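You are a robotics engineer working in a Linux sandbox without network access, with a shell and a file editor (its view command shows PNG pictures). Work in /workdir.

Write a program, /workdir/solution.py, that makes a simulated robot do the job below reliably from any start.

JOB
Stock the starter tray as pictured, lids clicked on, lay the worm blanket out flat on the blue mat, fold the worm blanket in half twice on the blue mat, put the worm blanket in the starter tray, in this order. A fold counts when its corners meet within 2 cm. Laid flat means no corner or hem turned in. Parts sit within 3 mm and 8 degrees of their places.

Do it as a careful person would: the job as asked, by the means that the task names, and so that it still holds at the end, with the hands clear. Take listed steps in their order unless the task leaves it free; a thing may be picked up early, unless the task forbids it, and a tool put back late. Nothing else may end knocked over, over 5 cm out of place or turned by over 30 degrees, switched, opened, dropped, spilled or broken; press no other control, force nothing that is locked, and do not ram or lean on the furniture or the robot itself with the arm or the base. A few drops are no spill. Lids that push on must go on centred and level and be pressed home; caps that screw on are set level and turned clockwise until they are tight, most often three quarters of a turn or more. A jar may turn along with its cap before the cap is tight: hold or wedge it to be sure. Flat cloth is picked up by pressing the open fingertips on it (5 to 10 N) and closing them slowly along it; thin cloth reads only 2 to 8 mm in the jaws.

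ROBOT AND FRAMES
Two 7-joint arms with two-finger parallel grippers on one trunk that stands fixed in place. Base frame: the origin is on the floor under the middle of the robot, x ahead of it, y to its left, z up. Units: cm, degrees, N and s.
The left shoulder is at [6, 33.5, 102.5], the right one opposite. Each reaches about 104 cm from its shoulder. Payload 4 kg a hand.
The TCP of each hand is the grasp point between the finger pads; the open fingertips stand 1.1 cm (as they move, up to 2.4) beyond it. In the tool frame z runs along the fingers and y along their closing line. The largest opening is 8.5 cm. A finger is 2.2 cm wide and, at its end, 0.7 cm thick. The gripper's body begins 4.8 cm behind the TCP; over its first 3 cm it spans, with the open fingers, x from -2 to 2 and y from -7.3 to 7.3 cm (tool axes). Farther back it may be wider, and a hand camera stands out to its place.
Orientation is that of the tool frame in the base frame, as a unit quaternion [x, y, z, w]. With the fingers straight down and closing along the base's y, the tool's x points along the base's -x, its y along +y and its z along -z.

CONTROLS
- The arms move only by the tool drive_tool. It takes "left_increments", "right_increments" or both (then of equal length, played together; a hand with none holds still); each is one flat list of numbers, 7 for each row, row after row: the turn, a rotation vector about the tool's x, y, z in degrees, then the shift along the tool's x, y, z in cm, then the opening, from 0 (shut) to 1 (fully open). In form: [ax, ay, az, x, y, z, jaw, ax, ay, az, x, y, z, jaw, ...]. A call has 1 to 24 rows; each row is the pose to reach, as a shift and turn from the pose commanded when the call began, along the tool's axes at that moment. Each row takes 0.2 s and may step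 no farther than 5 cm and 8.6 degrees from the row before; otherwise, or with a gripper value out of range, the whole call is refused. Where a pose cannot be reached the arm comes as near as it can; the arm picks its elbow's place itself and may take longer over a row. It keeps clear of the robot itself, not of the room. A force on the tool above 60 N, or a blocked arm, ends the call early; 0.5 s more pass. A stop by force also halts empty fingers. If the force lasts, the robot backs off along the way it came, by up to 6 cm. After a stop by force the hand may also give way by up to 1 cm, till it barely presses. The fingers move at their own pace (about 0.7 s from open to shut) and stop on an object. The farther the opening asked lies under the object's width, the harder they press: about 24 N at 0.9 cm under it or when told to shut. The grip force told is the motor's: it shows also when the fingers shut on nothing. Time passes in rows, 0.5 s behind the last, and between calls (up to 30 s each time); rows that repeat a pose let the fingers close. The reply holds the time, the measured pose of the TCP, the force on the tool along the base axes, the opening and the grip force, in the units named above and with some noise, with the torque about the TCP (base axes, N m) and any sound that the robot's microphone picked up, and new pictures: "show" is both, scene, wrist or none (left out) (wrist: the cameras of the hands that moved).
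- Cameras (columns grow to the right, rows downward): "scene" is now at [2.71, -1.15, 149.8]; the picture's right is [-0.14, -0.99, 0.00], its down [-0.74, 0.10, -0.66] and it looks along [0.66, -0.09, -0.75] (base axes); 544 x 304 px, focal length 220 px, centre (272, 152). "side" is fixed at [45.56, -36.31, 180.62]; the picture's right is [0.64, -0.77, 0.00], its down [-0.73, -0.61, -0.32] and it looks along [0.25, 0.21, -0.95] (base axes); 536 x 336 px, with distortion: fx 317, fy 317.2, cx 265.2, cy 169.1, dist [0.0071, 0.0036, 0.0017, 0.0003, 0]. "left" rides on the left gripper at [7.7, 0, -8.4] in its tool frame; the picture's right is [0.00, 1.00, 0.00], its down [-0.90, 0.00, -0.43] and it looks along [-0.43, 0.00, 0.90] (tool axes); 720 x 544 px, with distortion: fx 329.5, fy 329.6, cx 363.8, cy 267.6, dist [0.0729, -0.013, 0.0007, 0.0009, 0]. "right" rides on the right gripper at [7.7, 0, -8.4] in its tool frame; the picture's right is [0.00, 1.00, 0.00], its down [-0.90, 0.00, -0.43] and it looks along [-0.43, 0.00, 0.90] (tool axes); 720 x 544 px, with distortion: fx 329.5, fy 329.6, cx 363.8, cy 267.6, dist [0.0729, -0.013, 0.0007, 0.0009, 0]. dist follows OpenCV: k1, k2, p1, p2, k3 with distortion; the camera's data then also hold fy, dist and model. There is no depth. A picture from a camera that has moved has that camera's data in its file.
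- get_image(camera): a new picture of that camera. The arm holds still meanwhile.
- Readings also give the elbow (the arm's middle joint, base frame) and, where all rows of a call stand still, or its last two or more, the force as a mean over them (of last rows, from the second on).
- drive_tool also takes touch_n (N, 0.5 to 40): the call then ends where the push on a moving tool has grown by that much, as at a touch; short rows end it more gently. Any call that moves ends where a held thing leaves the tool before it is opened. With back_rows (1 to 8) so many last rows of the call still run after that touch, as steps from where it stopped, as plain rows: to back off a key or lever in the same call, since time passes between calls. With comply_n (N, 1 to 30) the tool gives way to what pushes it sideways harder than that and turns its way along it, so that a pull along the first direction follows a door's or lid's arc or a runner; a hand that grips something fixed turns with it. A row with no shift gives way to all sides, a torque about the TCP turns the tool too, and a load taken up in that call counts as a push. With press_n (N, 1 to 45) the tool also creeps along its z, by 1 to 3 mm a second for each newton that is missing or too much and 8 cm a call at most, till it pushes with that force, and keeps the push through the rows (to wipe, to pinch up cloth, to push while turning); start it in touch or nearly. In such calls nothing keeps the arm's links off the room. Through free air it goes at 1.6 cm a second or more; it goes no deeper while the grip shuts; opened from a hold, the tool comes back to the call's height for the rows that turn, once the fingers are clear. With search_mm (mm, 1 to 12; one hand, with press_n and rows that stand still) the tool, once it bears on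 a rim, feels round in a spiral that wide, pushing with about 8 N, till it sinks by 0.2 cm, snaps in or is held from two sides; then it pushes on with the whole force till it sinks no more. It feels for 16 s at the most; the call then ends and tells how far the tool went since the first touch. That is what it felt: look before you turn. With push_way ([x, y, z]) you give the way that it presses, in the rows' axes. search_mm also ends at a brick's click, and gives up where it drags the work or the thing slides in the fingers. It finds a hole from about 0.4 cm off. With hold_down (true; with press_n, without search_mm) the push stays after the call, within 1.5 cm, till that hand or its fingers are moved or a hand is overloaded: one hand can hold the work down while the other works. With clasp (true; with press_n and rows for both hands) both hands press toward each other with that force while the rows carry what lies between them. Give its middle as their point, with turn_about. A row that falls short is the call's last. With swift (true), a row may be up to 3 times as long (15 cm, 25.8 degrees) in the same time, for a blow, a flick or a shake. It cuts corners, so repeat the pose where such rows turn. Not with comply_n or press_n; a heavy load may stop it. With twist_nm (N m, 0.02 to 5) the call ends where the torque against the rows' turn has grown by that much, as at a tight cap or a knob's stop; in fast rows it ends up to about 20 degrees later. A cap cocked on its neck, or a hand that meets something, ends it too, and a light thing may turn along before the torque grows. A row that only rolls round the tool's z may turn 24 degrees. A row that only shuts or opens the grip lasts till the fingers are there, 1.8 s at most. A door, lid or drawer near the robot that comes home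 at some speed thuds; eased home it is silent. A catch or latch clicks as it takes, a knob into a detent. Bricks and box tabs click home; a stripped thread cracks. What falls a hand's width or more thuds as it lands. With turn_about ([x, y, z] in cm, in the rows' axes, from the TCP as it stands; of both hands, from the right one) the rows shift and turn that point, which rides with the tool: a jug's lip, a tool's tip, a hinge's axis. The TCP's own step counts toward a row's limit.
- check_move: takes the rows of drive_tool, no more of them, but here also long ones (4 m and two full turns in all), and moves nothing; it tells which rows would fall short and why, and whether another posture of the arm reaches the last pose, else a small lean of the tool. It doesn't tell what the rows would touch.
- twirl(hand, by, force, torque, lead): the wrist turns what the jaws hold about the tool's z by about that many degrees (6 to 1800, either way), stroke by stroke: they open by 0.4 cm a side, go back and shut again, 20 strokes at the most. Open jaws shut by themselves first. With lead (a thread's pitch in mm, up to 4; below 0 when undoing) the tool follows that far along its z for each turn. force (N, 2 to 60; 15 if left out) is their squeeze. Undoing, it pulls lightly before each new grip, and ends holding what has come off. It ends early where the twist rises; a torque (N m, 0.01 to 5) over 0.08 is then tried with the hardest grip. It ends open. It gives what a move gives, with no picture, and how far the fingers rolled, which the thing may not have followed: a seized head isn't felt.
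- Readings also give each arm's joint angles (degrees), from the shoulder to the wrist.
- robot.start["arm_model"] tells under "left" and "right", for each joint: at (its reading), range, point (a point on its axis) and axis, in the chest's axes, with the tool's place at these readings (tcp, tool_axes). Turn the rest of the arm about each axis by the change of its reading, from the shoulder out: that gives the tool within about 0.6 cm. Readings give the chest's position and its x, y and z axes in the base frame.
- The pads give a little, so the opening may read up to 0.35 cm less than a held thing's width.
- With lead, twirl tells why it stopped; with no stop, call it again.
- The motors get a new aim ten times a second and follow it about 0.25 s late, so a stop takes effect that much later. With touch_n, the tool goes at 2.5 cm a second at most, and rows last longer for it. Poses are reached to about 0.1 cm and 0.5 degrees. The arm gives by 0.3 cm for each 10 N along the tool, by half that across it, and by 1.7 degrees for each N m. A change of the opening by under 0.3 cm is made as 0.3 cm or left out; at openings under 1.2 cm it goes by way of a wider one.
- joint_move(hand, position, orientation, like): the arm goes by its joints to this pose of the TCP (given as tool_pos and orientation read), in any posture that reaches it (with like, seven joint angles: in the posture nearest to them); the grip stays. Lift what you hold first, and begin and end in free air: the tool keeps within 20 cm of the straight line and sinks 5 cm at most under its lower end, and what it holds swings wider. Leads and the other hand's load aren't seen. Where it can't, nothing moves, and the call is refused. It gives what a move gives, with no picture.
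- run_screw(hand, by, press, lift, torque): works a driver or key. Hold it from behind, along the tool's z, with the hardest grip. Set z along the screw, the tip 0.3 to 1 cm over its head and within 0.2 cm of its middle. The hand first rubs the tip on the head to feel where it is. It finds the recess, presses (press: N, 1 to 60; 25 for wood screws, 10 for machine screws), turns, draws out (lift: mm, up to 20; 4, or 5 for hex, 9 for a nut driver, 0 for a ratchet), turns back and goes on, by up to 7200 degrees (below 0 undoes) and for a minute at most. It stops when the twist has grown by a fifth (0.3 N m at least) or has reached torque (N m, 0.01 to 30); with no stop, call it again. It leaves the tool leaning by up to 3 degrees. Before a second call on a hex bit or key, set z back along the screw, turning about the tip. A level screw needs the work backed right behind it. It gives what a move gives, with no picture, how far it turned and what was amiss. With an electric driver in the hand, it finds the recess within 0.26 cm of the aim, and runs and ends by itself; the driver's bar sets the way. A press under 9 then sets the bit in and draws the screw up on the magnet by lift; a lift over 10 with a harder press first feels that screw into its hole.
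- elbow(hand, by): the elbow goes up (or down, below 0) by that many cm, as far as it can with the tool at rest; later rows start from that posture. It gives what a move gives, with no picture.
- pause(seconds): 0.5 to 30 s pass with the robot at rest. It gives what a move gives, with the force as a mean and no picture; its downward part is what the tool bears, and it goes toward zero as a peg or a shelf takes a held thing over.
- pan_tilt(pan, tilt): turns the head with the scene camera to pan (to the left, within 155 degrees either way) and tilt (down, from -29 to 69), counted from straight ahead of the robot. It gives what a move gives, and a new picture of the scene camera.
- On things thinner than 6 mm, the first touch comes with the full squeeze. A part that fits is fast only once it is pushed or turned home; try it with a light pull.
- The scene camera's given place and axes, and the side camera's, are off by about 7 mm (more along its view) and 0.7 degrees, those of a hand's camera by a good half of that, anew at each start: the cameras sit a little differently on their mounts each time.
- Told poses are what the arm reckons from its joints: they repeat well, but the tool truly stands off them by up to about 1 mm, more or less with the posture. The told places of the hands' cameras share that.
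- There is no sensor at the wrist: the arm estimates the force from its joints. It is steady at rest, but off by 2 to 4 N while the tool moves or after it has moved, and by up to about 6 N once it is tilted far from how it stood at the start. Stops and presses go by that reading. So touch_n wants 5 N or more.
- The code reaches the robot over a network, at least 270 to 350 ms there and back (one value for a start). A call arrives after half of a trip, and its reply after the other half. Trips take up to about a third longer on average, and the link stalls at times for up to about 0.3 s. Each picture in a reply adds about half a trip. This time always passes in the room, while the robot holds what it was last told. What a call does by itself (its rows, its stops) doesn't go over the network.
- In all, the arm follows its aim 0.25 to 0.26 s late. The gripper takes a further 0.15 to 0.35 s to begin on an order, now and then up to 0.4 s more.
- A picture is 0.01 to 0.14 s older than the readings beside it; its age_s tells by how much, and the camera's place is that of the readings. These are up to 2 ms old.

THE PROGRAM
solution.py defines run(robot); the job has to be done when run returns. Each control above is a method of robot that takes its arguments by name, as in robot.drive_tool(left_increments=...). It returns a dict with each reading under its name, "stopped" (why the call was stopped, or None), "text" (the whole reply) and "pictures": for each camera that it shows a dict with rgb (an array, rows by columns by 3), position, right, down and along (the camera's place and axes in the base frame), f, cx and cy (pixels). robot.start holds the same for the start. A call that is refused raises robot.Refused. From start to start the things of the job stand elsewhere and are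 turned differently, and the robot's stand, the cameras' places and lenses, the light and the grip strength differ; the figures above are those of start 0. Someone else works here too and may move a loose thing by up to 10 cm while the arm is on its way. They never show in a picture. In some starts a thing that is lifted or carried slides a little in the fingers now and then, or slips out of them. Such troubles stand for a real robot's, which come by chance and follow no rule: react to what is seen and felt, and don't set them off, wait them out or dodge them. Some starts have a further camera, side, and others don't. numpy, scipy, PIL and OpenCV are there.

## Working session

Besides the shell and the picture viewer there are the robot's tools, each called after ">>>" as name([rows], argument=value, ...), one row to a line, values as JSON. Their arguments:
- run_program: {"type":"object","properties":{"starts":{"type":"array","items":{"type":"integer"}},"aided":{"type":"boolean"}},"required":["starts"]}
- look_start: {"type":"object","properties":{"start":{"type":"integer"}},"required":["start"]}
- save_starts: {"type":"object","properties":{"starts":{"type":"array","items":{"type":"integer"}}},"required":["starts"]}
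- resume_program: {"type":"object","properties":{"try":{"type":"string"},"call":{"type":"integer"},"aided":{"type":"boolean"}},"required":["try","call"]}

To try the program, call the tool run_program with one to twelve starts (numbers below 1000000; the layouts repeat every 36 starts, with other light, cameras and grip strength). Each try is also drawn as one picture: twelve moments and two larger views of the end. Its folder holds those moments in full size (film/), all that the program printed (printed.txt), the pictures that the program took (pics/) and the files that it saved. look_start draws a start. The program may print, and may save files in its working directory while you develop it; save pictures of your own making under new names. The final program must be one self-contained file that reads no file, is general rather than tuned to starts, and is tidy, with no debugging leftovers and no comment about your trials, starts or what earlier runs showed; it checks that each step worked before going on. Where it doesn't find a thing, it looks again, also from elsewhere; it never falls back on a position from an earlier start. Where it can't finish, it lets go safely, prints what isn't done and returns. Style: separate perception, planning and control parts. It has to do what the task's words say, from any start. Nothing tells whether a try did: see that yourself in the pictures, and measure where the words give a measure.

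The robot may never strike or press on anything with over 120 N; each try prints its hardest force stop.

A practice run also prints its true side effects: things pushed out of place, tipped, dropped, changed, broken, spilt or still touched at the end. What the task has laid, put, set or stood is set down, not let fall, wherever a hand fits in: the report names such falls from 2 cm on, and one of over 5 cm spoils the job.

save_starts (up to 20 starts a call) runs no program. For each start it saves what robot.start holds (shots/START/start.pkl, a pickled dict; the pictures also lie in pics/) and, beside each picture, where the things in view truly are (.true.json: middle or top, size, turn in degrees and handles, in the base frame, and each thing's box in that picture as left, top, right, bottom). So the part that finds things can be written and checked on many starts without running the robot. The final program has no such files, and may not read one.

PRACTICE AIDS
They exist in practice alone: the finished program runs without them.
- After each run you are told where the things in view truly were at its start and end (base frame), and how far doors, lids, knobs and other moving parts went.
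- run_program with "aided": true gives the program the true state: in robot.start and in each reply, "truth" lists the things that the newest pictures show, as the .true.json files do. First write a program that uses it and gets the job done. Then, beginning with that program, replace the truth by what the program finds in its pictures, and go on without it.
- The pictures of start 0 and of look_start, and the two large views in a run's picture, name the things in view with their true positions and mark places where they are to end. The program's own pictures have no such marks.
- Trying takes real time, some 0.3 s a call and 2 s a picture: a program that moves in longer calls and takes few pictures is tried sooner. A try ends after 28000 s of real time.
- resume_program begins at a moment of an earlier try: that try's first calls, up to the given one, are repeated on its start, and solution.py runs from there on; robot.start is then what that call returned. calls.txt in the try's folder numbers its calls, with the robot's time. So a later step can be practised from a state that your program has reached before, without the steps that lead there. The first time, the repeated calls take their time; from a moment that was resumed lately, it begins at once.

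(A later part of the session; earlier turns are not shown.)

>>> run_program(starts=[72,73,74,75,76,77,78,79,80,81,82,83], aided=true)

```text
start 72: the program ran to its end; ended at 468 s after 293 calls; force stops 0; side effects: none; picture: runs/036_start72/film.png
truly, at the start (base frame, cm): green feed jar middle [62.9, -15.8, 76.7], turned -85.0 degrees; blue grit jar middle [63.0, -23.9, 76.7], turned -110.0 degrees; red lime jar middle [62.4, -34.8, 76.7], turned -53.0 degrees; worm tea bottle middle [55.7, -34.5, 78.2], turned 18.0 degrees; green jar lid middle [56.0, -26.8, 74.7], turned -94.0 degrees; blue jar lid middle [58.3, -41.3, 74.7], turned -87.0 degrees; red jar lid middle [56.0, -19.4, 74.7], turned -64.0 degrees; yellow bottle cap middle [57.1, -13.7, 74.8], turned -80.0 degrees; worm blanket middle [67.0, 6.8, 76.3], its own corners [[65.1, 10.3, 74.3], [60.9, -3.6, 75.1], [66.4, 13.2, 79.0], [67.2, 19.8, 74.3]], 23% lying open; blue mat top [71.5, 9.5, 74.2], turned -90.0 degrees; starter tray top [78.0, -26.3, 74.4], turned -90.0 degrees; red bug viewer middle [57.5, 36.0, 76.0], turned -90.0 degrees; starter tray middle [78.0, -29.5, 75.5], turned -90.0 degrees; yellow bug viewer middle [57.5, 44.5, 76.0], turned -90.0 degrees; green t-shirt middle [76.2, 41.9, 76.6], its own corners (two of the hem, then the upper outer ends) [[78.0, 41.1, 74.1], [74.6, 47.0, 74.1], [72.4, 50.6, 74.5], [82.8, 34.6, 74.1]], the middle of its top edge [76.2, 53.4, 74.1], 23% lying open
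truly, at the end (base frame, cm): green feed jar middle [85.7, -42.8, 77.1], turned -100.0 degrees; blue grit jar middle [80.5, -42.7, 77.1], turned -119.0 degrees; red lime jar middle [75.4, -42.8, 77.1], turned -52.0 degrees; worm tea bottle middle [70.4, -42.9, 78.6], turned 18.0 degrees; green jar lid middle [85.7, -42.8, 79.7], turned -103.0 degrees; blue jar lid middle [80.5, -42.7, 79.7], turned -76.0 degrees; red jar lid middle [75.4, -42.8, 79.7], turned -77.0 degrees; yellow bottle cap middle [57.1, -13.7, 74.8], turned -80.0 degrees; worm blanket middle [67.0, 6.8, 76.3], its own corners [[65.1, 10.3, 74.3], [60.9, -3.6, 75.1], [66.4, 13.2, 79.0], [67.2, 19.8, 74.3]], 23% lying open; blue mat top [71.5, 9.5, 74.2], turned -90.0 degrees; starter tray top [78.0, -26.3, 74.4], turned -90.0 degrees; starter tray middle [78.0, -29.5, 75.5], turned -90.0 degrees; red bug viewer middle [57.5, 36.0, 76.0], turned -90.0 degrees; yellow bug viewer middle [57.5, 44.5, 76.0], turned -90.0 degrees; starter kit leaflet middle [103.4, -29.5, 87.3], turned -90.0 degrees; green t-shirt middle [76.2, 41.9, 76.6], its own corners (two of the hem, then the upper outer ends) [[78.0, 41.1, 74.1], [74.6, 47.0, 74.1], [72.4, 50.6, 74.5], [82.8, 34.6, 74.1]], the middle of its top edge [76.2, 53.4, 74.1], 23% lying open

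start 73: the program ran to its end; ended at 1444 s after 621 calls; force stops 0; side effects: blanket is still touched; picture: runs/036_start73/film.png
truly, at the start (base frame, cm): green feed jar middle [56.2, -21.9, 76.7], turned 167.0 degrees; blue grit jar middle [62.6, -31.5, 76.7], turned -56.0 degrees; red lime jar middle [53.0, -36.0, 76.7], turned 114.0 degrees; worm tea bottle middle [59.9, -38.9, 78.2], turned -172.0 degrees; green jar lid middle [54.7, -29.5, 74.7], turned -78.0 degrees; blue jar lid middle [54.6, -45.9, 74.7], turned 143.0 degrees; red jar lid middle [62.3, -16.9, 74.7], turned -1.0 degrees; yellow bottle cap middle [54.4, -16.1, 74.8], turned 33.0 degrees; worm blanket middle [73.8, 14.2, 76.2], its own corners [[71.5, 17.3, 74.3], [68.8, 3.6, 76.8], [74.2, 19.9, 77.4], [75.2, 27.4, 74.3]], 25% lying open; blue mat top [71.5, 9.5, 74.2], turned -90.0 degrees; starter tray top [78.0, -26.3, 74.4], turned -90.0 degrees; red bug viewer middle [57.5, 36.0, 76.0], turned -90.0 degrees; starter tray middle [78.0, -29.5, 75.5], turned -90.0 degrees; yellow bug viewer middle [57.5, 44.5, 76.0], turned -90.0 degrees; green t-shirt middle [76.2, 41.9, 76.6], its own corners (two of the hem, then the upper outer ends) [[78.0, 41.1, 74.1], [74.6, 47.0, 74.1], [72.4, 50.6, 74.5], [82.8, 34.6, 74.1]], the middle of its top edge [76.2, 53.4, 74.1], 23% lying open
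truly, at the end (base frame, cm): green feed jar middle [85.7, -42.8, 77.1], turned 149.0 degrees; blue grit jar middle [80.7, -42.9, 77.1], turned -90.0 degrees; red lime jar middle [75.5, -42.8, 77.1], turned 120.0 degrees; worm tea bottle middle [70.3, -42.8, 78.6], turned -166.0 degrees; green jar lid middle [85.7, -42.8, 79.7], turned -81.0 degrees; blue jar lid middle [80.7, -42.9, 79.7], turned 159.0 degrees; red jar lid middle [75.5, -42.8, 79.7], turned -15.0 degrees; yellow bottle cap middle [70.3, -42.8, 82.7], turned 14.0 degrees; worm blanket middle [61.8, 20.0, 86.6], its own corners [[62.1, 7.2, 75.5], [62.3, 28.7, 84.8], [62.6, 30.6, 102.5], [67.6, 21.7, 75.5]], 16% lying open; blue mat top [71.5, 9.5, 74.2], turned -90.0 degrees; starter tray top [78.0, -26.3, 74.4], turned -90.0 degrees; red bug viewer middle [57.5, 36.0, 76.0], turned -90.0 degrees; yellow bug viewer middle [57.5, 44.5, 76.0], turned -90.0 degrees; green t-shirt middle [76.2, 41.9, 76.6], its own corners (two of the hem, then the upper outer ends) [[78.0, 41.1, 74.1], [74.6, 47.0, 74.1], [72.4, 50.6, 74.5], [82.8, 34.6, 74.1]], the middle of its top edge [76.2, 53.4, 74.1], 23% lying open; starter tray middle [78.0, -29.5, 75.5], turned -90.0 degrees
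CRASH <run_path>.TimeUp: out of time

start 74: the program ran to its end; ended at 1252 s after 516 calls; force stops 0; side effects: blanket is still touched; picture: runs/036_start74/film.png
truly, at the start (base frame, cm): green feed jar middle [62.5, -16.5, 76.7], turned -84.0 degrees; blue grit jar middle [61.1, -29.1, 76.7], turned -111.0 degrees; red lime jar middle [61.3, -35.8, 76.7], turned -116.0 degrees; worm tea bottle middle [60.8, -43.6, 78.2], turned -37.0 degrees; green jar lid middle [54.6, -27.0, 74.7], turned 87.0 degrees; blue jar lid middle [53.8, -37.4, 74.7], turned 82.0 degrees; red jar lid middle [55.7, -20.3, 74.7], turned -159.0 degrees; yellow bottle cap middle [51.6, -10.4, 74.8], turned -30.0 degrees; worm blanket middle [70.2, 10.4, 76.2], its own corners [[70.4, 14.2, 74.3], [62.2, 1.4, 75.8], [74.7, 15.4, 77.3], [77.6, 21.6, 74.3]], 23% lying open; blue mat top [71.5, 9.5, 74.2], turned -90.0 degrees; starter tray top [78.0, -26.3, 74.4], turned -90.0 degrees; red bug viewer middle [57.5, 36.0, 76.0], turned -90.0 degrees; starter tray middle [78.0, -29.5, 75.5], turned -90.0 degrees; yellow bug viewer middle [57.5, 44.5, 76.0], turned -90.0 degrees
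truly, at the end (base frame, cm): green feed jar middle [85.7, -42.8, 77.1], turned -100.0 degrees; blue grit jar middle [80.7, -42.8, 77.1], turned -87.0 degrees; red lime jar middle [75.5, -42.9, 77.1], turned -84.0 degrees; worm tea bottle middle [70.5, -42.8, 78.6], turned -29.0 degrees; green jar lid middle [85.7, -42.8, 79.7], turned 77.0 degrees; blue jar lid middle [80.7, -42.8, 79.7], turned 85.0 degrees; red jar lid middle [75.5, -42.9, 79.7], turned -172.0 degrees; yellow bottle cap middle [70.5, -42.8, 82.7], turned -57.0 degrees; worm blanket middle [61.8, -11.7, 88.4], its own corners [[61.0, -15.9, 74.2], [61.0, -18.0, 102.3], [60.8, -15.6, 86.2], [62.7, 1.7, 74.4]], 18% lying open; blue mat top [71.5, 9.5, 74.2], turned -90.0 degrees; starter tray top [78.0, -26.3, 74.4], turned -90.0 degrees; red bug viewer middle [57.5, 36.0, 76.0], turned -90.0 degrees; starter tray middle [78.1, -29.5, 75.5], turned -90.0 degrees; yellow bug viewer middle [57.5, 44.5, 76.0], turned -90.0 degrees; green t-shirt middle [76.2, 41.9, 76.6], its own corners (two of the hem, then the upper outer ends) [[78.0, 41.1, 74.1], [74.6, 47.0, 74.1], [72.4, 50.6, 74.5], [82.8, 34.6, 74.1]], the middle of its top edge [76.2, 53.4, 74.1], 23% lying open
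CRASH <run_path>.TimeUp: out of time

start 75: the program ran to its end; ended at 1387 s after 561 calls; force stops 0; side effects: blanket is still touched; picture: runs/036_start75/film.png
truly, at the start (base frame, cm): green feed jar middle [63.0, -21.7, 76.7], turned -83.0 degrees; blue grit jar middle [62.4, -29.8, 76.7], turned -148.0 degrees; red lime jar middle [61.0, -38.6, 76.7], turned -44.0 degrees; worm tea bottle middle [59.6, -46.3, 78.2], turned -117.0 degrees; green jar lid middle [55.5, -30.8, 74.7], turned -100.0 degrees; blue jar lid middle [54.8, -37.8, 74.7], turned -176.0 degrees; red jar lid middle [55.0, -17.9, 74.7], turned -80.0 degrees; yellow bottle cap middle [52.2, -12.2, 74.8], turned 44.0 degrees; worm blanket middle [70.3, 7.3, 76.4], its own corners [[70.7, 11.7, 74.4], [61.2, -0.3, 74.5], [76.3, 12.4, 77.2], [79.4, 17.7, 74.3]], 23% lying open; starter tray top [78.0, -26.3, 74.4], turned -90.0 degrees; red bug viewer middle [57.5, 36.0, 76.0], turned -90.0 degrees; starter tray middle [78.0, -29.5, 75.5], turned -90.0 degrees; yellow bug viewer middle [57.5, 44.5, 76.0], turned -90.0 degrees
truly, at the end (base frame, cm): green feed jar middle [85.7, -42.8, 77.1], turned -93.0 degrees; blue grit jar middle [80.6, -42.8, 77.1], turned -153.0 degrees; red lime jar middle [75.4, -42.8, 77.1], turned -12.0 degrees; worm tea bottle middle [70.4, -42.9, 78.6], turned -101.0 degrees; green jar lid middle [85.7, -42.8, 79.7], turned -103.0 degrees; blue jar lid middle [80.6, -42.8, 79.7], turned -166.0 degrees; red jar lid middle [75.4, -42.8, 79.7], turned -102.0 degrees; yellow bottle cap middle [70.4, -42.9, 82.7], turned 19.0 degrees; worm blanket middle [61.3, 5.3, 74.9], its own corners [[56.6, 27.5, 77.7], [69.2, -3.1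, 74.3], [55.3, -16.1, 75.8], [76.8, 12.6, 75.4]], 52% lying open; blue mat top [71.5, 9.5, 74.2], turned -90.0 degrees; starter tray top [78.0, -26.3, 74.4], turned -90.0 degrees; red bug viewer middle [57.5, 36.0, 76.0], turned -90.0 degrees; yellow bug viewer middle [57.5, 44.5, 76.0], turned -90.0 degrees; green t-shirt middle [76.2, 41.9, 76.6], its own corners (two of the hem, then the upper outer ends) [[78.0, 41.1, 74.1], [74.6, 47.0, 74.1], [72.4, 50.6, 74.5], [82.8, 34.6, 74.1]], the middle of its top edge [76.2, 53.4, 74.1], 23% lying open; starter tray middle [78.0, -29.5, 75.5], turned -90.0 degrees
CRASH <run_path>.TimeUp: out of time

start 76: the program ran to its end; ended at 1439 s after 579 calls; force stops 0; side effects: blanket is still touched; picture: runs/036_start76/film.png
truly, at the start (base frame, cm): green feed jar middle [57.4, -19.1, 76.7], turned 126.0 degrees; blue grit jar middle [62.6, -27.2, 76.7], turned -95.0 degrees; red lime jar middle [63.6, -33.0, 76.7], turned -85.0 degrees; worm tea bottle middle [60.3, -38.9, 78.2], turned -88.0 degrees; green jar lid middle [55.0, -26.6, 74.7], turned -89.0 degrees; blue jar lid middle [53.9, -37.4, 74.7], turned -128.0 degrees; red jar lid middle [61.7, -1.0, 74.9], turned -102.0 degrees; yellow bottle cap middle [56.3, -43.7, 74.8], turned 88.0 degrees; worm blanket middle [72.6, 7.7, 76.2], its own corners [[70.7, 10.3, 74.4], [70.2, -5.5, 74.9], [70.4, 14.7, 78.8], [73.8, 18.9, 75.0]], 22% lying open; blue mat top [71.5, 9.5, 74.2], turned -90.0 degrees; starter tray top [78.0, -26.3, 74.4], turned -90.0 degrees; red bug viewer middle [57.5, 36.0, 76.0], turned -90.0 degrees; yellow bug viewer middle [57.5, 44.5, 76.0], turned -90.0 degrees; green t-shirt middle [76.2, 41.9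, 76.6], its own corners (two of the hem, then the upper outer ends) [[78.0, 41.1, 74.1], [74.6, 47.0, 74.1], [72.4, 50.6, 74.5], [82.8, 34.6, 74.1]], the middle of its top edge [76.2, 53.4, 74.1], 23% lying open; starter tray middle [78.0, -29.5, 75.5], turned -90.0 degrees
truly, at the end (base frame, cm): green feed jar middle [85.8, -42.8, 77.1], turned 110.0 degrees; blue grit jar middle [80.6, -42.8, 77.1], turned -61.0 degrees; red lime jar middle [75.6, -42.8, 77.1], turned -112.0 degrees; worm tea bottle middle [70.4, -42.8, 78.6], turned -80.0 degrees; green jar lid middle [85.8, -42.8, 79.7], turned -101.0 degrees; blue jar lid middle [80.6, -42.8, 79.7], turned -125.0 degrees; red jar lid middle [75.6, -42.8, 79.7], turned -133.0 degrees; yellow bottle cap middle [70.4, -42.8, 82.7], turned 103.0 degrees; worm blanket middle [61.7, 23.5, 85.0], its own corners [[64.4, 26.8, 98.2], [66.8, 21.8, 74.3], [64.7, 7.0, 74.4], [59.2, 30.8, 79.6]], 19% lying open; blue mat top [71.5, 9.5, 74.2], turned -90.0 degrees; starter tray top [78.0, -26.3, 74.4], turned -90.0 degrees; red bug viewer middle [57.5, 36.0, 76.0], turned -90.0 degrees; yellow bug viewer middle [57.5, 44.5, 76.0], turned -90.0 degrees; green t-shirt middle [76.2, 41.9, 76.6], its own corners (two of the hem, then the upper outer ends) [[78.0, 41.1, 74.1], [74.6, 47.0, 74.1], [72.4, 50.6, 74.5], [82.8, 34.6, 74.1]], the middle of its top edge [76.2, 53.4, 74.1], 23% lying open; starter tray middle [78.0, -29.5, 75.5], turned -90.0 degrees
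CRASH <run_path>.TimeUp: out of time

start 77: the program ran to its end; ended at 1452 s after 618 calls; force stops 0; side effects: blanket is still touched; picture: runs/036_start77/film.png
truly, at the start (base frame, cm): green feed jar middle [63.0, -18.2, 76.7], turned -120.0 degrees; blue grit jar middle [63.9, -26.7, 76.7], turned -91.0 degrees; red lime jar middle [59.2, -34.1, 76.7], turned -101.0 degrees; worm tea bottle middle [62.4, -42.0, 78.2], turned 149.0 degrees; green jar lid middle [54.8, -27.6, 74.7], turned 39.0 degrees; blue jar lid middle [54.6, -42.8, 74.7], turned -114.0 degrees; red jar lid middle [55.1, -20.7, 74.7], turned -87.0 degrees; yellow bottle cap middle [51.9, -8.2, 74.8], turned 26.0 degrees; worm blanket middle [75.8, 4.3, 76.2], its own corners [[76.3, 8.3, 74.3], [65.9, -3.1, 74.5], [74.9, 6.1, 79.2], [85.8, 14.8, 74.3]], 23% lying open; blue mat top [71.5, 9.5, 74.2], turned -90.0 degrees; starter tray top [78.0, -26.3, 74.4], turned -90.0 degrees; red bug viewer middle [57.5, 36.0, 76.0], turned -90.0 degrees; starter tray middle [78.0, -29.5, 75.5], turned -90.0 degrees; yellow bug viewer middle [57.5, 44.5, 76.0], turned -90.0 degrees; green t-shirt middle [76.2, 41.9, 76.6], its own corners (two of the hem, then the upper outer ends) [[78.0, 41.1, 74.1], [74.6, 47.0, 74.1], [72.4, 50.6, 74.5], [82.8, 34.6, 74.1]], the middle of its top edge [76.2, 53.4, 74.1], 23% lying open
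truly, at the end (base frame, cm): green feed jar middle [85.8, -42.8, 77.1], turned -135.0 degrees; blue grit jar middle [80.7, -42.8, 77.1], turned -96.0 degrees; red lime jar middle [75.6, -42.8, 77.1], turned -102.0 degrees; worm tea bottle middle [70.5, -42.9, 78.6], turned 159.0 degrees; green jar lid middle [85.8, -42.8, 79.7], turned 33.0 degrees; blue jar lid middle [80.7, -42.8, 79.7], turned -104.0 degrees; red jar lid middle [75.6, -42.8, 79.7], turned -102.0 degrees; yellow bottle cap middle [70.5, -42.9, 82.7], turned -5.0 degrees; worm blanket middle [60.7, 7.4, 74.9], its own corners [[70.3, 15.4, 74.3], [53.9, -14.3, 76.2], [75.5, 0.0, 74.9], [59.4, 25.2, 75.0]], 51% lying open; blue mat top [71.5, 9.5, 74.2], turned -90.0 degrees; starter tray top [78.1, -26.3, 74.4], turned -90.0 degrees; red bug viewer middle [57.5, 36.0, 76.0], turned -90.0 degrees; yellow bug viewer middle [57.5, 44.5, 76.0], turned -90.0 degrees; green t-shirt middle [76.2, 41.9, 76.6], its own corners (two of the hem, then the upper outer ends) [[78.0, 41.1, 74.1], [74.6, 47.0, 74.1], [72.4, 50.6, 74.5], [82.8, 34.6, 74.1]], the middle of its top edge [76.2, 53.4, 74.1], 23% lying open; starter tray middle [78.1, -29.5, 75.5], turned -90.0 degrees; starter kit leaflet middle [101.6, -30.4, 87.3], turned -89.0 degrees
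CRASH <run_path>.TimeUp: out of time

start 78: the program ran to its end; ended at 1458 s after 604 calls; force stops 0; side effects: blanket is still touched; picture: runs/036_start78/film.png
truly, at the start (base frame, cm): green feed jar middle [62.9, -19.2, 76.7], turned -175.0 degrees; blue grit jar middle [62.0, -26.2, 76.7], turned -94.0 degrees; red lime jar middle [62.8, -37.0, 76.7], turned -96.0 degrees; worm tea bottle middle [55.0, -36.7, 78.2], turned -155.0 degrees; green jar lid middle [55.6, -28.7, 74.7], turned -174.0 degrees; blue jar lid middle [61.3, -43.8, 74.7], turned 157.0 degrees; red jar lid middle [55.0, -19.0, 74.7], turned -75.0 degrees; yellow bottle cap middle [54.1, -13.1, 74.8], turned -90.0 degrees; worm blanket middle [67.9, 9.2, 76.1], its own corners [[66.6, 12.9, 74.3], [64.6, -2.0, 74.3], [63.5, 12.7, 78.4], [71.4, 23.0, 74.3]], 23% lying open; blue mat top [71.5, 9.5, 74.2], turned -90.0 degrees; starter tray top [78.0, -26.3, 74.4], turned -90.0 degrees; starter tray middle [78.0, -29.5, 75.5], turned -90.0 degrees; red bug viewer middle [57.5, 36.0, 76.0], turned -90.0 degrees
truly, at the end (base frame, cm): green feed jar middle [85.3, -42.1, 77.1], turned 180.0 degrees; blue grit jar middle [80.0, -42.0, 77.1], turned -101.0 degrees; red lime jar middle [75.1, -41.9, 77.1], turned -133.0 degrees; worm tea bottle middle [69.9, -41.8, 78.6], turned -150.0 degrees; green jar lid middle [85.3, -42.1, 79.7], turned -179.0 degrees; blue jar lid middle [80.0, -42.0, 79.7], turned 167.0 degrees; red jar lid middle [75.1, -41.9, 79.7], turned -114.0 degrees; yellow bottle cap middle [69.9, -41.8, 82.7], turned -115.0 degrees; worm blanket middle [62.2, -14.2, 87.1], its own corners [[60.7, -25.7, 88.1], [57.0, -3.1, 74.9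], [61.4, -6.0, 74.5], [58.2, -13.7, 102.6]], 17% lying open; blue mat top [71.5, 9.5, 74.2], turned -90.0 degrees; starter tray top [77.8, -25.5, 74.4], turned -91.0 degrees; starter tray middle [77.8, -28.7, 75.5], turned -91.0 degrees; red bug viewer middle [57.5, 36.0, 76.0], turned -90.0 degrees; starter kit leaflet middle [101.1, -23.1, 87.3], turned -91.0 degrees
CRASH <run_path>.TimeUp: out of time

start 79: the program ran to its end; ended at 1470 s after 613 calls; force stops 0; side effects: blanket is still touched; picture: runs/036_start79/film.png
truly, at the start (base frame, cm): green feed jar middle [51.9, 3.8, 76.8], turned 10.0 degrees; blue grit jar middle [62.5, -28.3, 76.7], turned -92.0 degrees; red lime jar middle [52.9, -41.4, 76.7], turned -14.0 degrees; worm tea bottle middle [59.5, -43.9, 78.2], turned 139.0 degrees; green jar lid middle [56.1, -25.9, 74.7], turned -76.0 degrees; blue jar lid middle [61.3, -35.7, 74.7], turned -133.0 degrees; red jar lid middle [62.5, -18.5, 74.7], turned 130.0 degrees; yellow bottle cap middle [55.9, -16.7, 74.8], turned -150.0 degrees; worm blanket middle [75.5, 2.9, 76.1], its own corners [[73.3, 6.1, 74.3], [74.0, -9.1, 74.4], [74.8, 11.3, 76.9], [75.3, 16.7, 74.3]], 24% lying open; blue mat top [71.5, 9.5, 74.2], turned -90.0 degrees; starter tray top [78.0, -26.3, 74.4], turned -90.0 degrees; red bug viewer middle [57.5, 36.0, 76.0], turned -90.0 degrees; starter tray middle [78.0, -29.5, 75.5], turned -90.0 degrees
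truly, at the end (base frame, cm): green feed jar middle [85.7, -42.8, 77.1], turned -30.0 degrees; blue grit jar middle [80.6, -42.7, 77.1], turned -97.0 degrees; red lime jar middle [75.5, -42.7, 77.1], turned -8.0 degrees; worm tea bottle middle [70.5, -42.9, 78.6], turned 150.0 degrees; green jar lid middle [85.7, -42.8, 79.7], turned -83.0 degrees; blue jar lid middle [80.6, -42.7, 79.7], turned -133.0 degrees; red jar lid middle [75.5, -42.7, 79.7], turned 112.0 degrees; yellow bottle cap middle [70.5, -42.9, 82.7], turned -168.0 degrees; worm blanket middle [62.3, -13.8, 85.5], its own corners [[66.2, 0.9, 74.3], [59.8, -20.9, 81.1], [60.7, -10.5, 101.9], [60.6, -5.6, 75.5]], 21% lying open; blue mat top [71.5, 9.5, 74.2], turned -90.0 degrees; starter tray top [78.1, -26.3, 74.4], turned -90.0 degrees; starter tray middle [78.1, -29.5, 75.5], turned -90.0 degrees; red bug viewer middle [57.5, 36.0, 76.0], turned -90.0 degrees
CRASH <run_path>.TimeUp: out of time

start 80: the program ran to its end; ended at 1420 s after 593 calls; force stops 0; side effects: blanket is still touched; picture: runs/036_start80/film.png
truly, at the start (base frame, cm): green feed jar middle [62.5, -38.2, 76.7], turned -13.0 degrees; blue grit jar middle [61.5, -21.0, 76.7], turned 179.0 degrees; red lime jar middle [62.2, -27.9, 76.7], turned -83.0 degrees; worm tea bottle middle [56.2, -42.9, 78.2], turned 32.0 degrees; green jar lid middle [55.9, -27.6, 74.7], turned -90.0 degrees; blue jar lid middle [54.6, -35.2, 74.7], turned -82.0 degrees; red jar lid middle [55.5, -19.4, 74.7], turned 8.0 degrees; yellow bottle cap middle [61.8, -15.5, 74.8], turned -74.0 degrees; worm blanket middle [69.1, 6.5, 76.6], its own corners [[67.1, 10.7, 75.2], [64.0, -2.0, 76.5], [71.3,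 10.5, 77.5], [68.9, 20.2, 74.5]], 20% lying open; starter tray top [78.0, -26.3, 74.4], turned -90.0 degrees; red bug viewer middle [57.5, 36.0, 76.0], turned -90.0 degrees; yellow bug viewer middle [57.5, 44.5, 76.0], turned -90.0 degrees; green t-shirt middle [76.2, 41.9, 76.6], its own corners (two of the hem, then the upper outer ends) [[78.0, 41.1, 74.1], [74.6, 47.0, 74.1], [72.4, 50.6, 74.5], [82.8, 34.6, 74.1]], the middle of its top edge [76.2, 53.4, 74.1], 23% lying open
truly, at the end (base frame, cm): green feed jar middle [85.7, -42.8, 77.1], turned -20.0 degrees; blue grit jar middle [80.6, -42.8, 77.1], turned 171.0 degrees; red lime jar middle [75.6, -42.8, 77.1], turned -90.0 degrees; worm tea bottle middle [70.4, -42.8, 78.6], turned 40.0 degrees; green jar lid middle [85.7, -42.8, 79.7], turned -99.0 degrees; blue jar lid middle [80.6, -42.8, 79.7], turned -80.0 degrees; red jar lid middle [75.6, -42.8, 79.7], turned -9.0 degrees; yellow bottle cap middle [70.4, -42.8, 82.7], turned -97.0 degrees; worm blanket middle [80.3, 5.5, 82.1], its own corners [[78.8, 14.2, 76.9], [81.5, 14.1, 75.8], [81.9, 14.9, 75.6], [81.7, 13.9, 76.3]], 9% lying open; blue mat top [71.5, 9.5, 74.2], turned -90.0 degrees; starter tray top [78.0, -26.3, 74.4], turned -90.0 degrees; green t-shirt middle [76.2, 41.9, 76.6], its own corners (two of the hem, then the upper outer ends) [[78.0, 41.1, 74.1], [74.6, 47.0, 74.1], [72.4, 50.6, 74.5], [82.8, 34.6, 74.1]], the middle of its top edge [76.2, 53.4, 74.1], 23% lying open; starter tray middle [78.0, -29.5, 75.5], turned -90.0 degrees; red bug viewer middle [57.5, 36.0, 76.0], turned -90.0 degrees; starter kit leaflet middle [102.2, -30.2, 87.3], turned -92.0 degrees; yellow bug viewer middle [57.5, 44.5, 76.0], turned -90.0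 degrees
CRASH <run_path>.TimeUp: out of time

start 81: the program ran to its end; ended at 1619 s after 674 calls; force stops 0; side effects: blanket is still touched; picture: runs/036_start81/film.png
truly, at the start (base frame, cm): green feed jar middle [61.7, -16.5, 76.7], turned -93.0 degrees; blue grit jar middle [61.6, -31.9, 76.7], turned 113.0 degrees; red lime jar middle [60.4, -38.4, 76.7], turned 156.0 degrees; worm tea bottle middle [56.0, -45.2, 78.2], turned 107.0 degrees; green jar lid middle [63.3, -22.9, 74.7], turned -20.0 degrees; blue jar lid middle [53.7, -35.3, 74.7], turned -52.0 degrees; red jar lid middle [55.9, -22.7, 74.7], turned 101.0 degrees; yellow bottle cap middle [56.3, -16.4, 74.8], turned -113.0 degrees; worm blanket middle [69.5, 8.7, 76.3], its own corners [[68.1, 12.4, 74.3], [64.3, -2.2, 74.3], [66.4, 12.8, 80.0], [72.6, 20.5, 74.3]], 23% lying open; blue mat top [71.5, 9.5, 74.2], turned -90.0 degrees; starter tray top [78.0, -26.3, 74.4], turned -90.0 degrees; red bug viewer middle [57.5, 36.0, 76.0], turned -90.0 degrees; starter tray middle [78.0, -29.5, 75.5], turned -90.0 degrees
truly, at the end (base frame, cm): green feed jar middle [85.8, -42.8, 77.1], turned -108.0 degrees; blue grit jar middle [80.7, -42.9, 77.1], turned 74.0 degrees; red lime jar middle [75.6, -42.9, 77.1], turned 136.0 degrees; worm tea bottle middle [70.4, -42.8, 78.6], turned 122.0 degrees; green jar lid middle [85.8, -42.8, 79.7], turned -31.0 degrees; blue jar lid middle [80.7, -42.9, 79.7], turned -52.0 degrees; red jar lid middle [75.6, -42.9, 79.7], turned 91.0 degrees; yellow bottle cap middle [70.4, -42.8, 82.7], turned -132.0 degrees; worm blanket middle [66.4, 7.0, 91.7], its own corners [[63.2, 27.6, 96.8], [66.0, -3.5, 88.5],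 [64.0, -14.0, 98.2], [67.2, 15.6, 78.8]], 23% lying open; blue mat top [71.5, 9.5, 74.2], turned -90.0 degrees; starter tray top [78.1, -26.3, 74.4], turned -90.0 degrees; red bug viewer middle [57.5, 36.0, 76.0], turned -90.0 degrees; green t-shirt middle [76.2, 41.9, 76.6], its own corners (two of the hem, then the upper outer ends) [[78.0, 41.1, 74.1], [74.6, 47.0, 74.1], [72.4, 50.6, 74.5], [82.8, 34.6, 74.1]], the middle of its top edge [76.2, 53.4, 74.1], 23% lying open; yellow bug viewer middle [57.5, 44.5, 76.0], turned -90.0 degrees; starter tray middle [78.1, -29.5, 75.5], turned -90.0 degrees; starter kit leaflet middle [101.0, -28.7, 87.3], turned -89.0 degrees
CRASH <run_path>.TimeUp: out of time

start 82: the program ran to its end; ended at 1447 s after 603 calls; force stops 0; side effects: blanket is still touched; picture: runs/036_start82/film.png
truly, at the start (base frame, cm): green feed jar middle [54.8, -32.1, 76.7], turned 165.0 degrees; blue grit jar middle [60.6, -23.6, 76.7], turned -96.0 degrees; red lime jar middle [62.1, -29.6, 76.7], turned -74.0 degrees; worm tea bottle middle [60.4, -17.6, 78.2], turned -18.0 degrees; green jar lid middle [53.5, -13.5, 74.8], turned -144.0 degrees; blue jar lid middle [61.4, -38.3, 74.7], turned 103.0 degrees; red jar lid middle [53.9, -43.7, 74.7], turned 113.0 degrees; yellow bottle cap middle [53.8, -19.3, 74.8], turned -166.0 degrees; worm blanket middle [74.6, 12.2, 76.3], its own corners [[72.9, 15.4, 74.4], [64.8, 5.0, 76.1], [81.7, 16.3, 75.0], [79.3, 23.1, 74.4]], 25% lying open; blue mat top [71.5, 9.5, 74.2], turned -90.0 degrees; starter tray top [78.0, -26.3, 74.4], turned -90.0 degrees; red bug viewer middle [57.5, 36.0, 76.0], turned -90.0 degrees; yellow bug viewer middle [57.5, 44.5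, 76.0], turned -90.0 degrees; starter tray middle [78.0, -29.5, 75.5], turned -90.0 degrees; green t-shirt middle [76.2, 41.9, 76.6], its own corners (two of the hem, then the upper outer ends) [[78.0, 41.1, 74.1], [74.6, 47.0, 74.1], [72.4, 50.6, 74.5], [82.8, 34.6, 74.1]], the middle of its top edge [76.2, 53.4, 74.1], 23% lying open
truly, at the end (base frame, cm): green feed jar middle [85.8, -42.8, 77.1], turned 162.0 degrees; blue grit jar middle [80.7, -42.8, 77.1], turned -168.0 degrees; red lime jar middle [75.6, -42.8, 77.1], turned -76.0 degrees; worm tea bottle middle [70.5, -42.8, 78.6], turned -33.0 degrees; green jar lid middle [85.8, -42.8, 79.7], turned 168.0 degrees; blue jar lid middle [80.7, -42.8, 79.7], turned 105.0 degrees; red jar lid middle [75.6, -42.8, 79.7], turned 127.0 degrees; yellow bottle cap middle [70.5, -42.8, 82.7], turned 178.0 degrees; worm blanket middle [62.6, 6.9, 74.6], its own corners [[61.2, 26.2, 77.1], [76.1, 0.2, 75.2], [55.6, -16.1, 76.6], [75.5, 12.6, 75.6]], 56% lying open; blue mat top [71.5, 9.5, 74.2], turned -90.0 degrees; starter tray top [78.1, -26.3, 74.4], turned -90.0 degrees; red bug viewer middle [57.5, 36.0, 76.0], turned -90.0 degrees; yellow bug viewer middle [57.5, 44.5, 76.0], turned -90.0 degrees; green t-shirt middle [76.2, 41.9, 76.6], its own corners (two of the hem, then the upper outer ends) [[78.0, 41.1, 74.1], [74.6, 47.0, 74.1], [72.4, 50.6, 74.5], [82.8, 34.6, 74.1]], the middle of its top edge [76.2, 53.4, 74.1], 23% lying open; starter tray middle [78.1, -29.5, 75.5], turned -90.0 degrees; starter kit leaflet middle [101.3, -27.6, 87.3], turned -92.0 degrees
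CRASH <run_path>.TimeUp: out of time

start 83: the program ran to its end; ended at 1443 s after 589 calls; force stops 0; side effects: blanket is still touched; picture: runs/036_start83/film.png
truly, at the start (base frame, cm): green feed jar middle [63.0, -16.1, 76.7], turned 33.0 degrees; blue grit jar middle [63.0, -23.6, 76.7], turned -90.0 degrees; red lime jar middle [62.3, -46.4, 76.7], turned 171.0 degrees; worm tea bottle middle [61.3, -31.1, 78.2], turned -154.0 degrees; green jar lid middle [55.0, -34.1, 74.7], turned -104.0 degrees; blue jar lid middle [55.7, -41.2, 74.7], turned 137.0 degrees; red jar lid middle [54.4, -19.5, 74.7], turned -83.0 degrees; yellow bottle cap middle [57.1, -13.3, 74.8], turned -88.0 degrees; worm blanket middle [78.8, 13.9, 76.3], its own corners [[77.4, 17.8, 74.4], [71.9, 3.8, 74.3], [85.1, 19.5, 75.8], [82.3, 25.9, 74.7]], 24% lying open; blue mat top [71.5, 9.5, 74.2], turned -90.0 degrees; starter tray top [78.0, -26.3, 74.4], turned -90.0 degrees; starter tray middle [78.0, -29.5, 75.5], turned -90.0 degrees; red bug viewer middle [57.5, 36.0, 76.0], turned -90.0 degrees
truly, at the end (base frame, cm): green feed jar middle [85.6, -42.8, 77.1], turned 18.0 degrees; blue grit jar middle [80.6, -42.8, 77.1], turned -130.0 degrees; red lime jar middle [75.4, -42.8, 77.1], turned -174.0 degrees; worm tea bottle middle [70.4, -42.9, 78.6], turned -154.0 degrees; green jar lid middle [85.6, -42.8, 79.7], turned -103.0 degrees; blue jar lid middle [80.6, -42.8, 79.7], turned 147.0 degrees; red jar lid middle [75.4, -42.8, 79.7], turned -100.0 degrees; yellow bottle cap middle [70.4, -42.9, 82.7], turned -108.0 degrees; worm blanket middle [65.0, 4.2, 74.7], its own corners [[71.6, 13.4, 74.3], [72.4, 13.3, 74.4], [72.4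, 12.4, 74.9], [71.8, 10.5, 75.7]], 26% lying open; blue mat top [71.5, 9.5, 74.2], turned -90.0 degrees; starter tray top [78.0, -26.3, 74.4], turned -90.0 degrees; red bug viewer middle [57.5, 36.0, 76.0], turned -90.0 degrees; yellow bug viewer middle [57.5, 44.5, 76.0], turned -90.0 degrees; green t-shirt middle [76.2, 41.9, 76.6], its own corners (two of the hem, then the upper outer ends) [[78.0, 41.1, 74.1], [74.6, 47.0, 74.1], [72.4, 50.6, 74.5], [82.8, 34.6, 74.1]], the middle of its top edge [76.2, 53.4, 74.1], 23% lying open; starter tray middle [78.0, -29.5, 75.5], turned -90.0 degrees
CRASH <run_path>.TimeUp: out of time
```

```bash
cd /workdir; grep -E "trouble|gave" runs/036_start72/log.txt | head -40; cat runs/036_start72/printed.txt | tail -5 | cut -c1-300
```

```text
trouble: the yellow cap is no longer where it was seen
trouble: the yellow cap is no longer where it was seen
trouble: the yellow cap is no longer where it was seen
trouble: the yellow cap is no longer where it was seen
trouble: the yellow cap is no longer where it was seen
trouble: the yellow cap is no longer where it was seen
gave up (the yellow cap is no longer where it was seen); not done: the yellow cap, laying the blanket out flat, the first fold, the second fold, putting the blanket in the tray
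```

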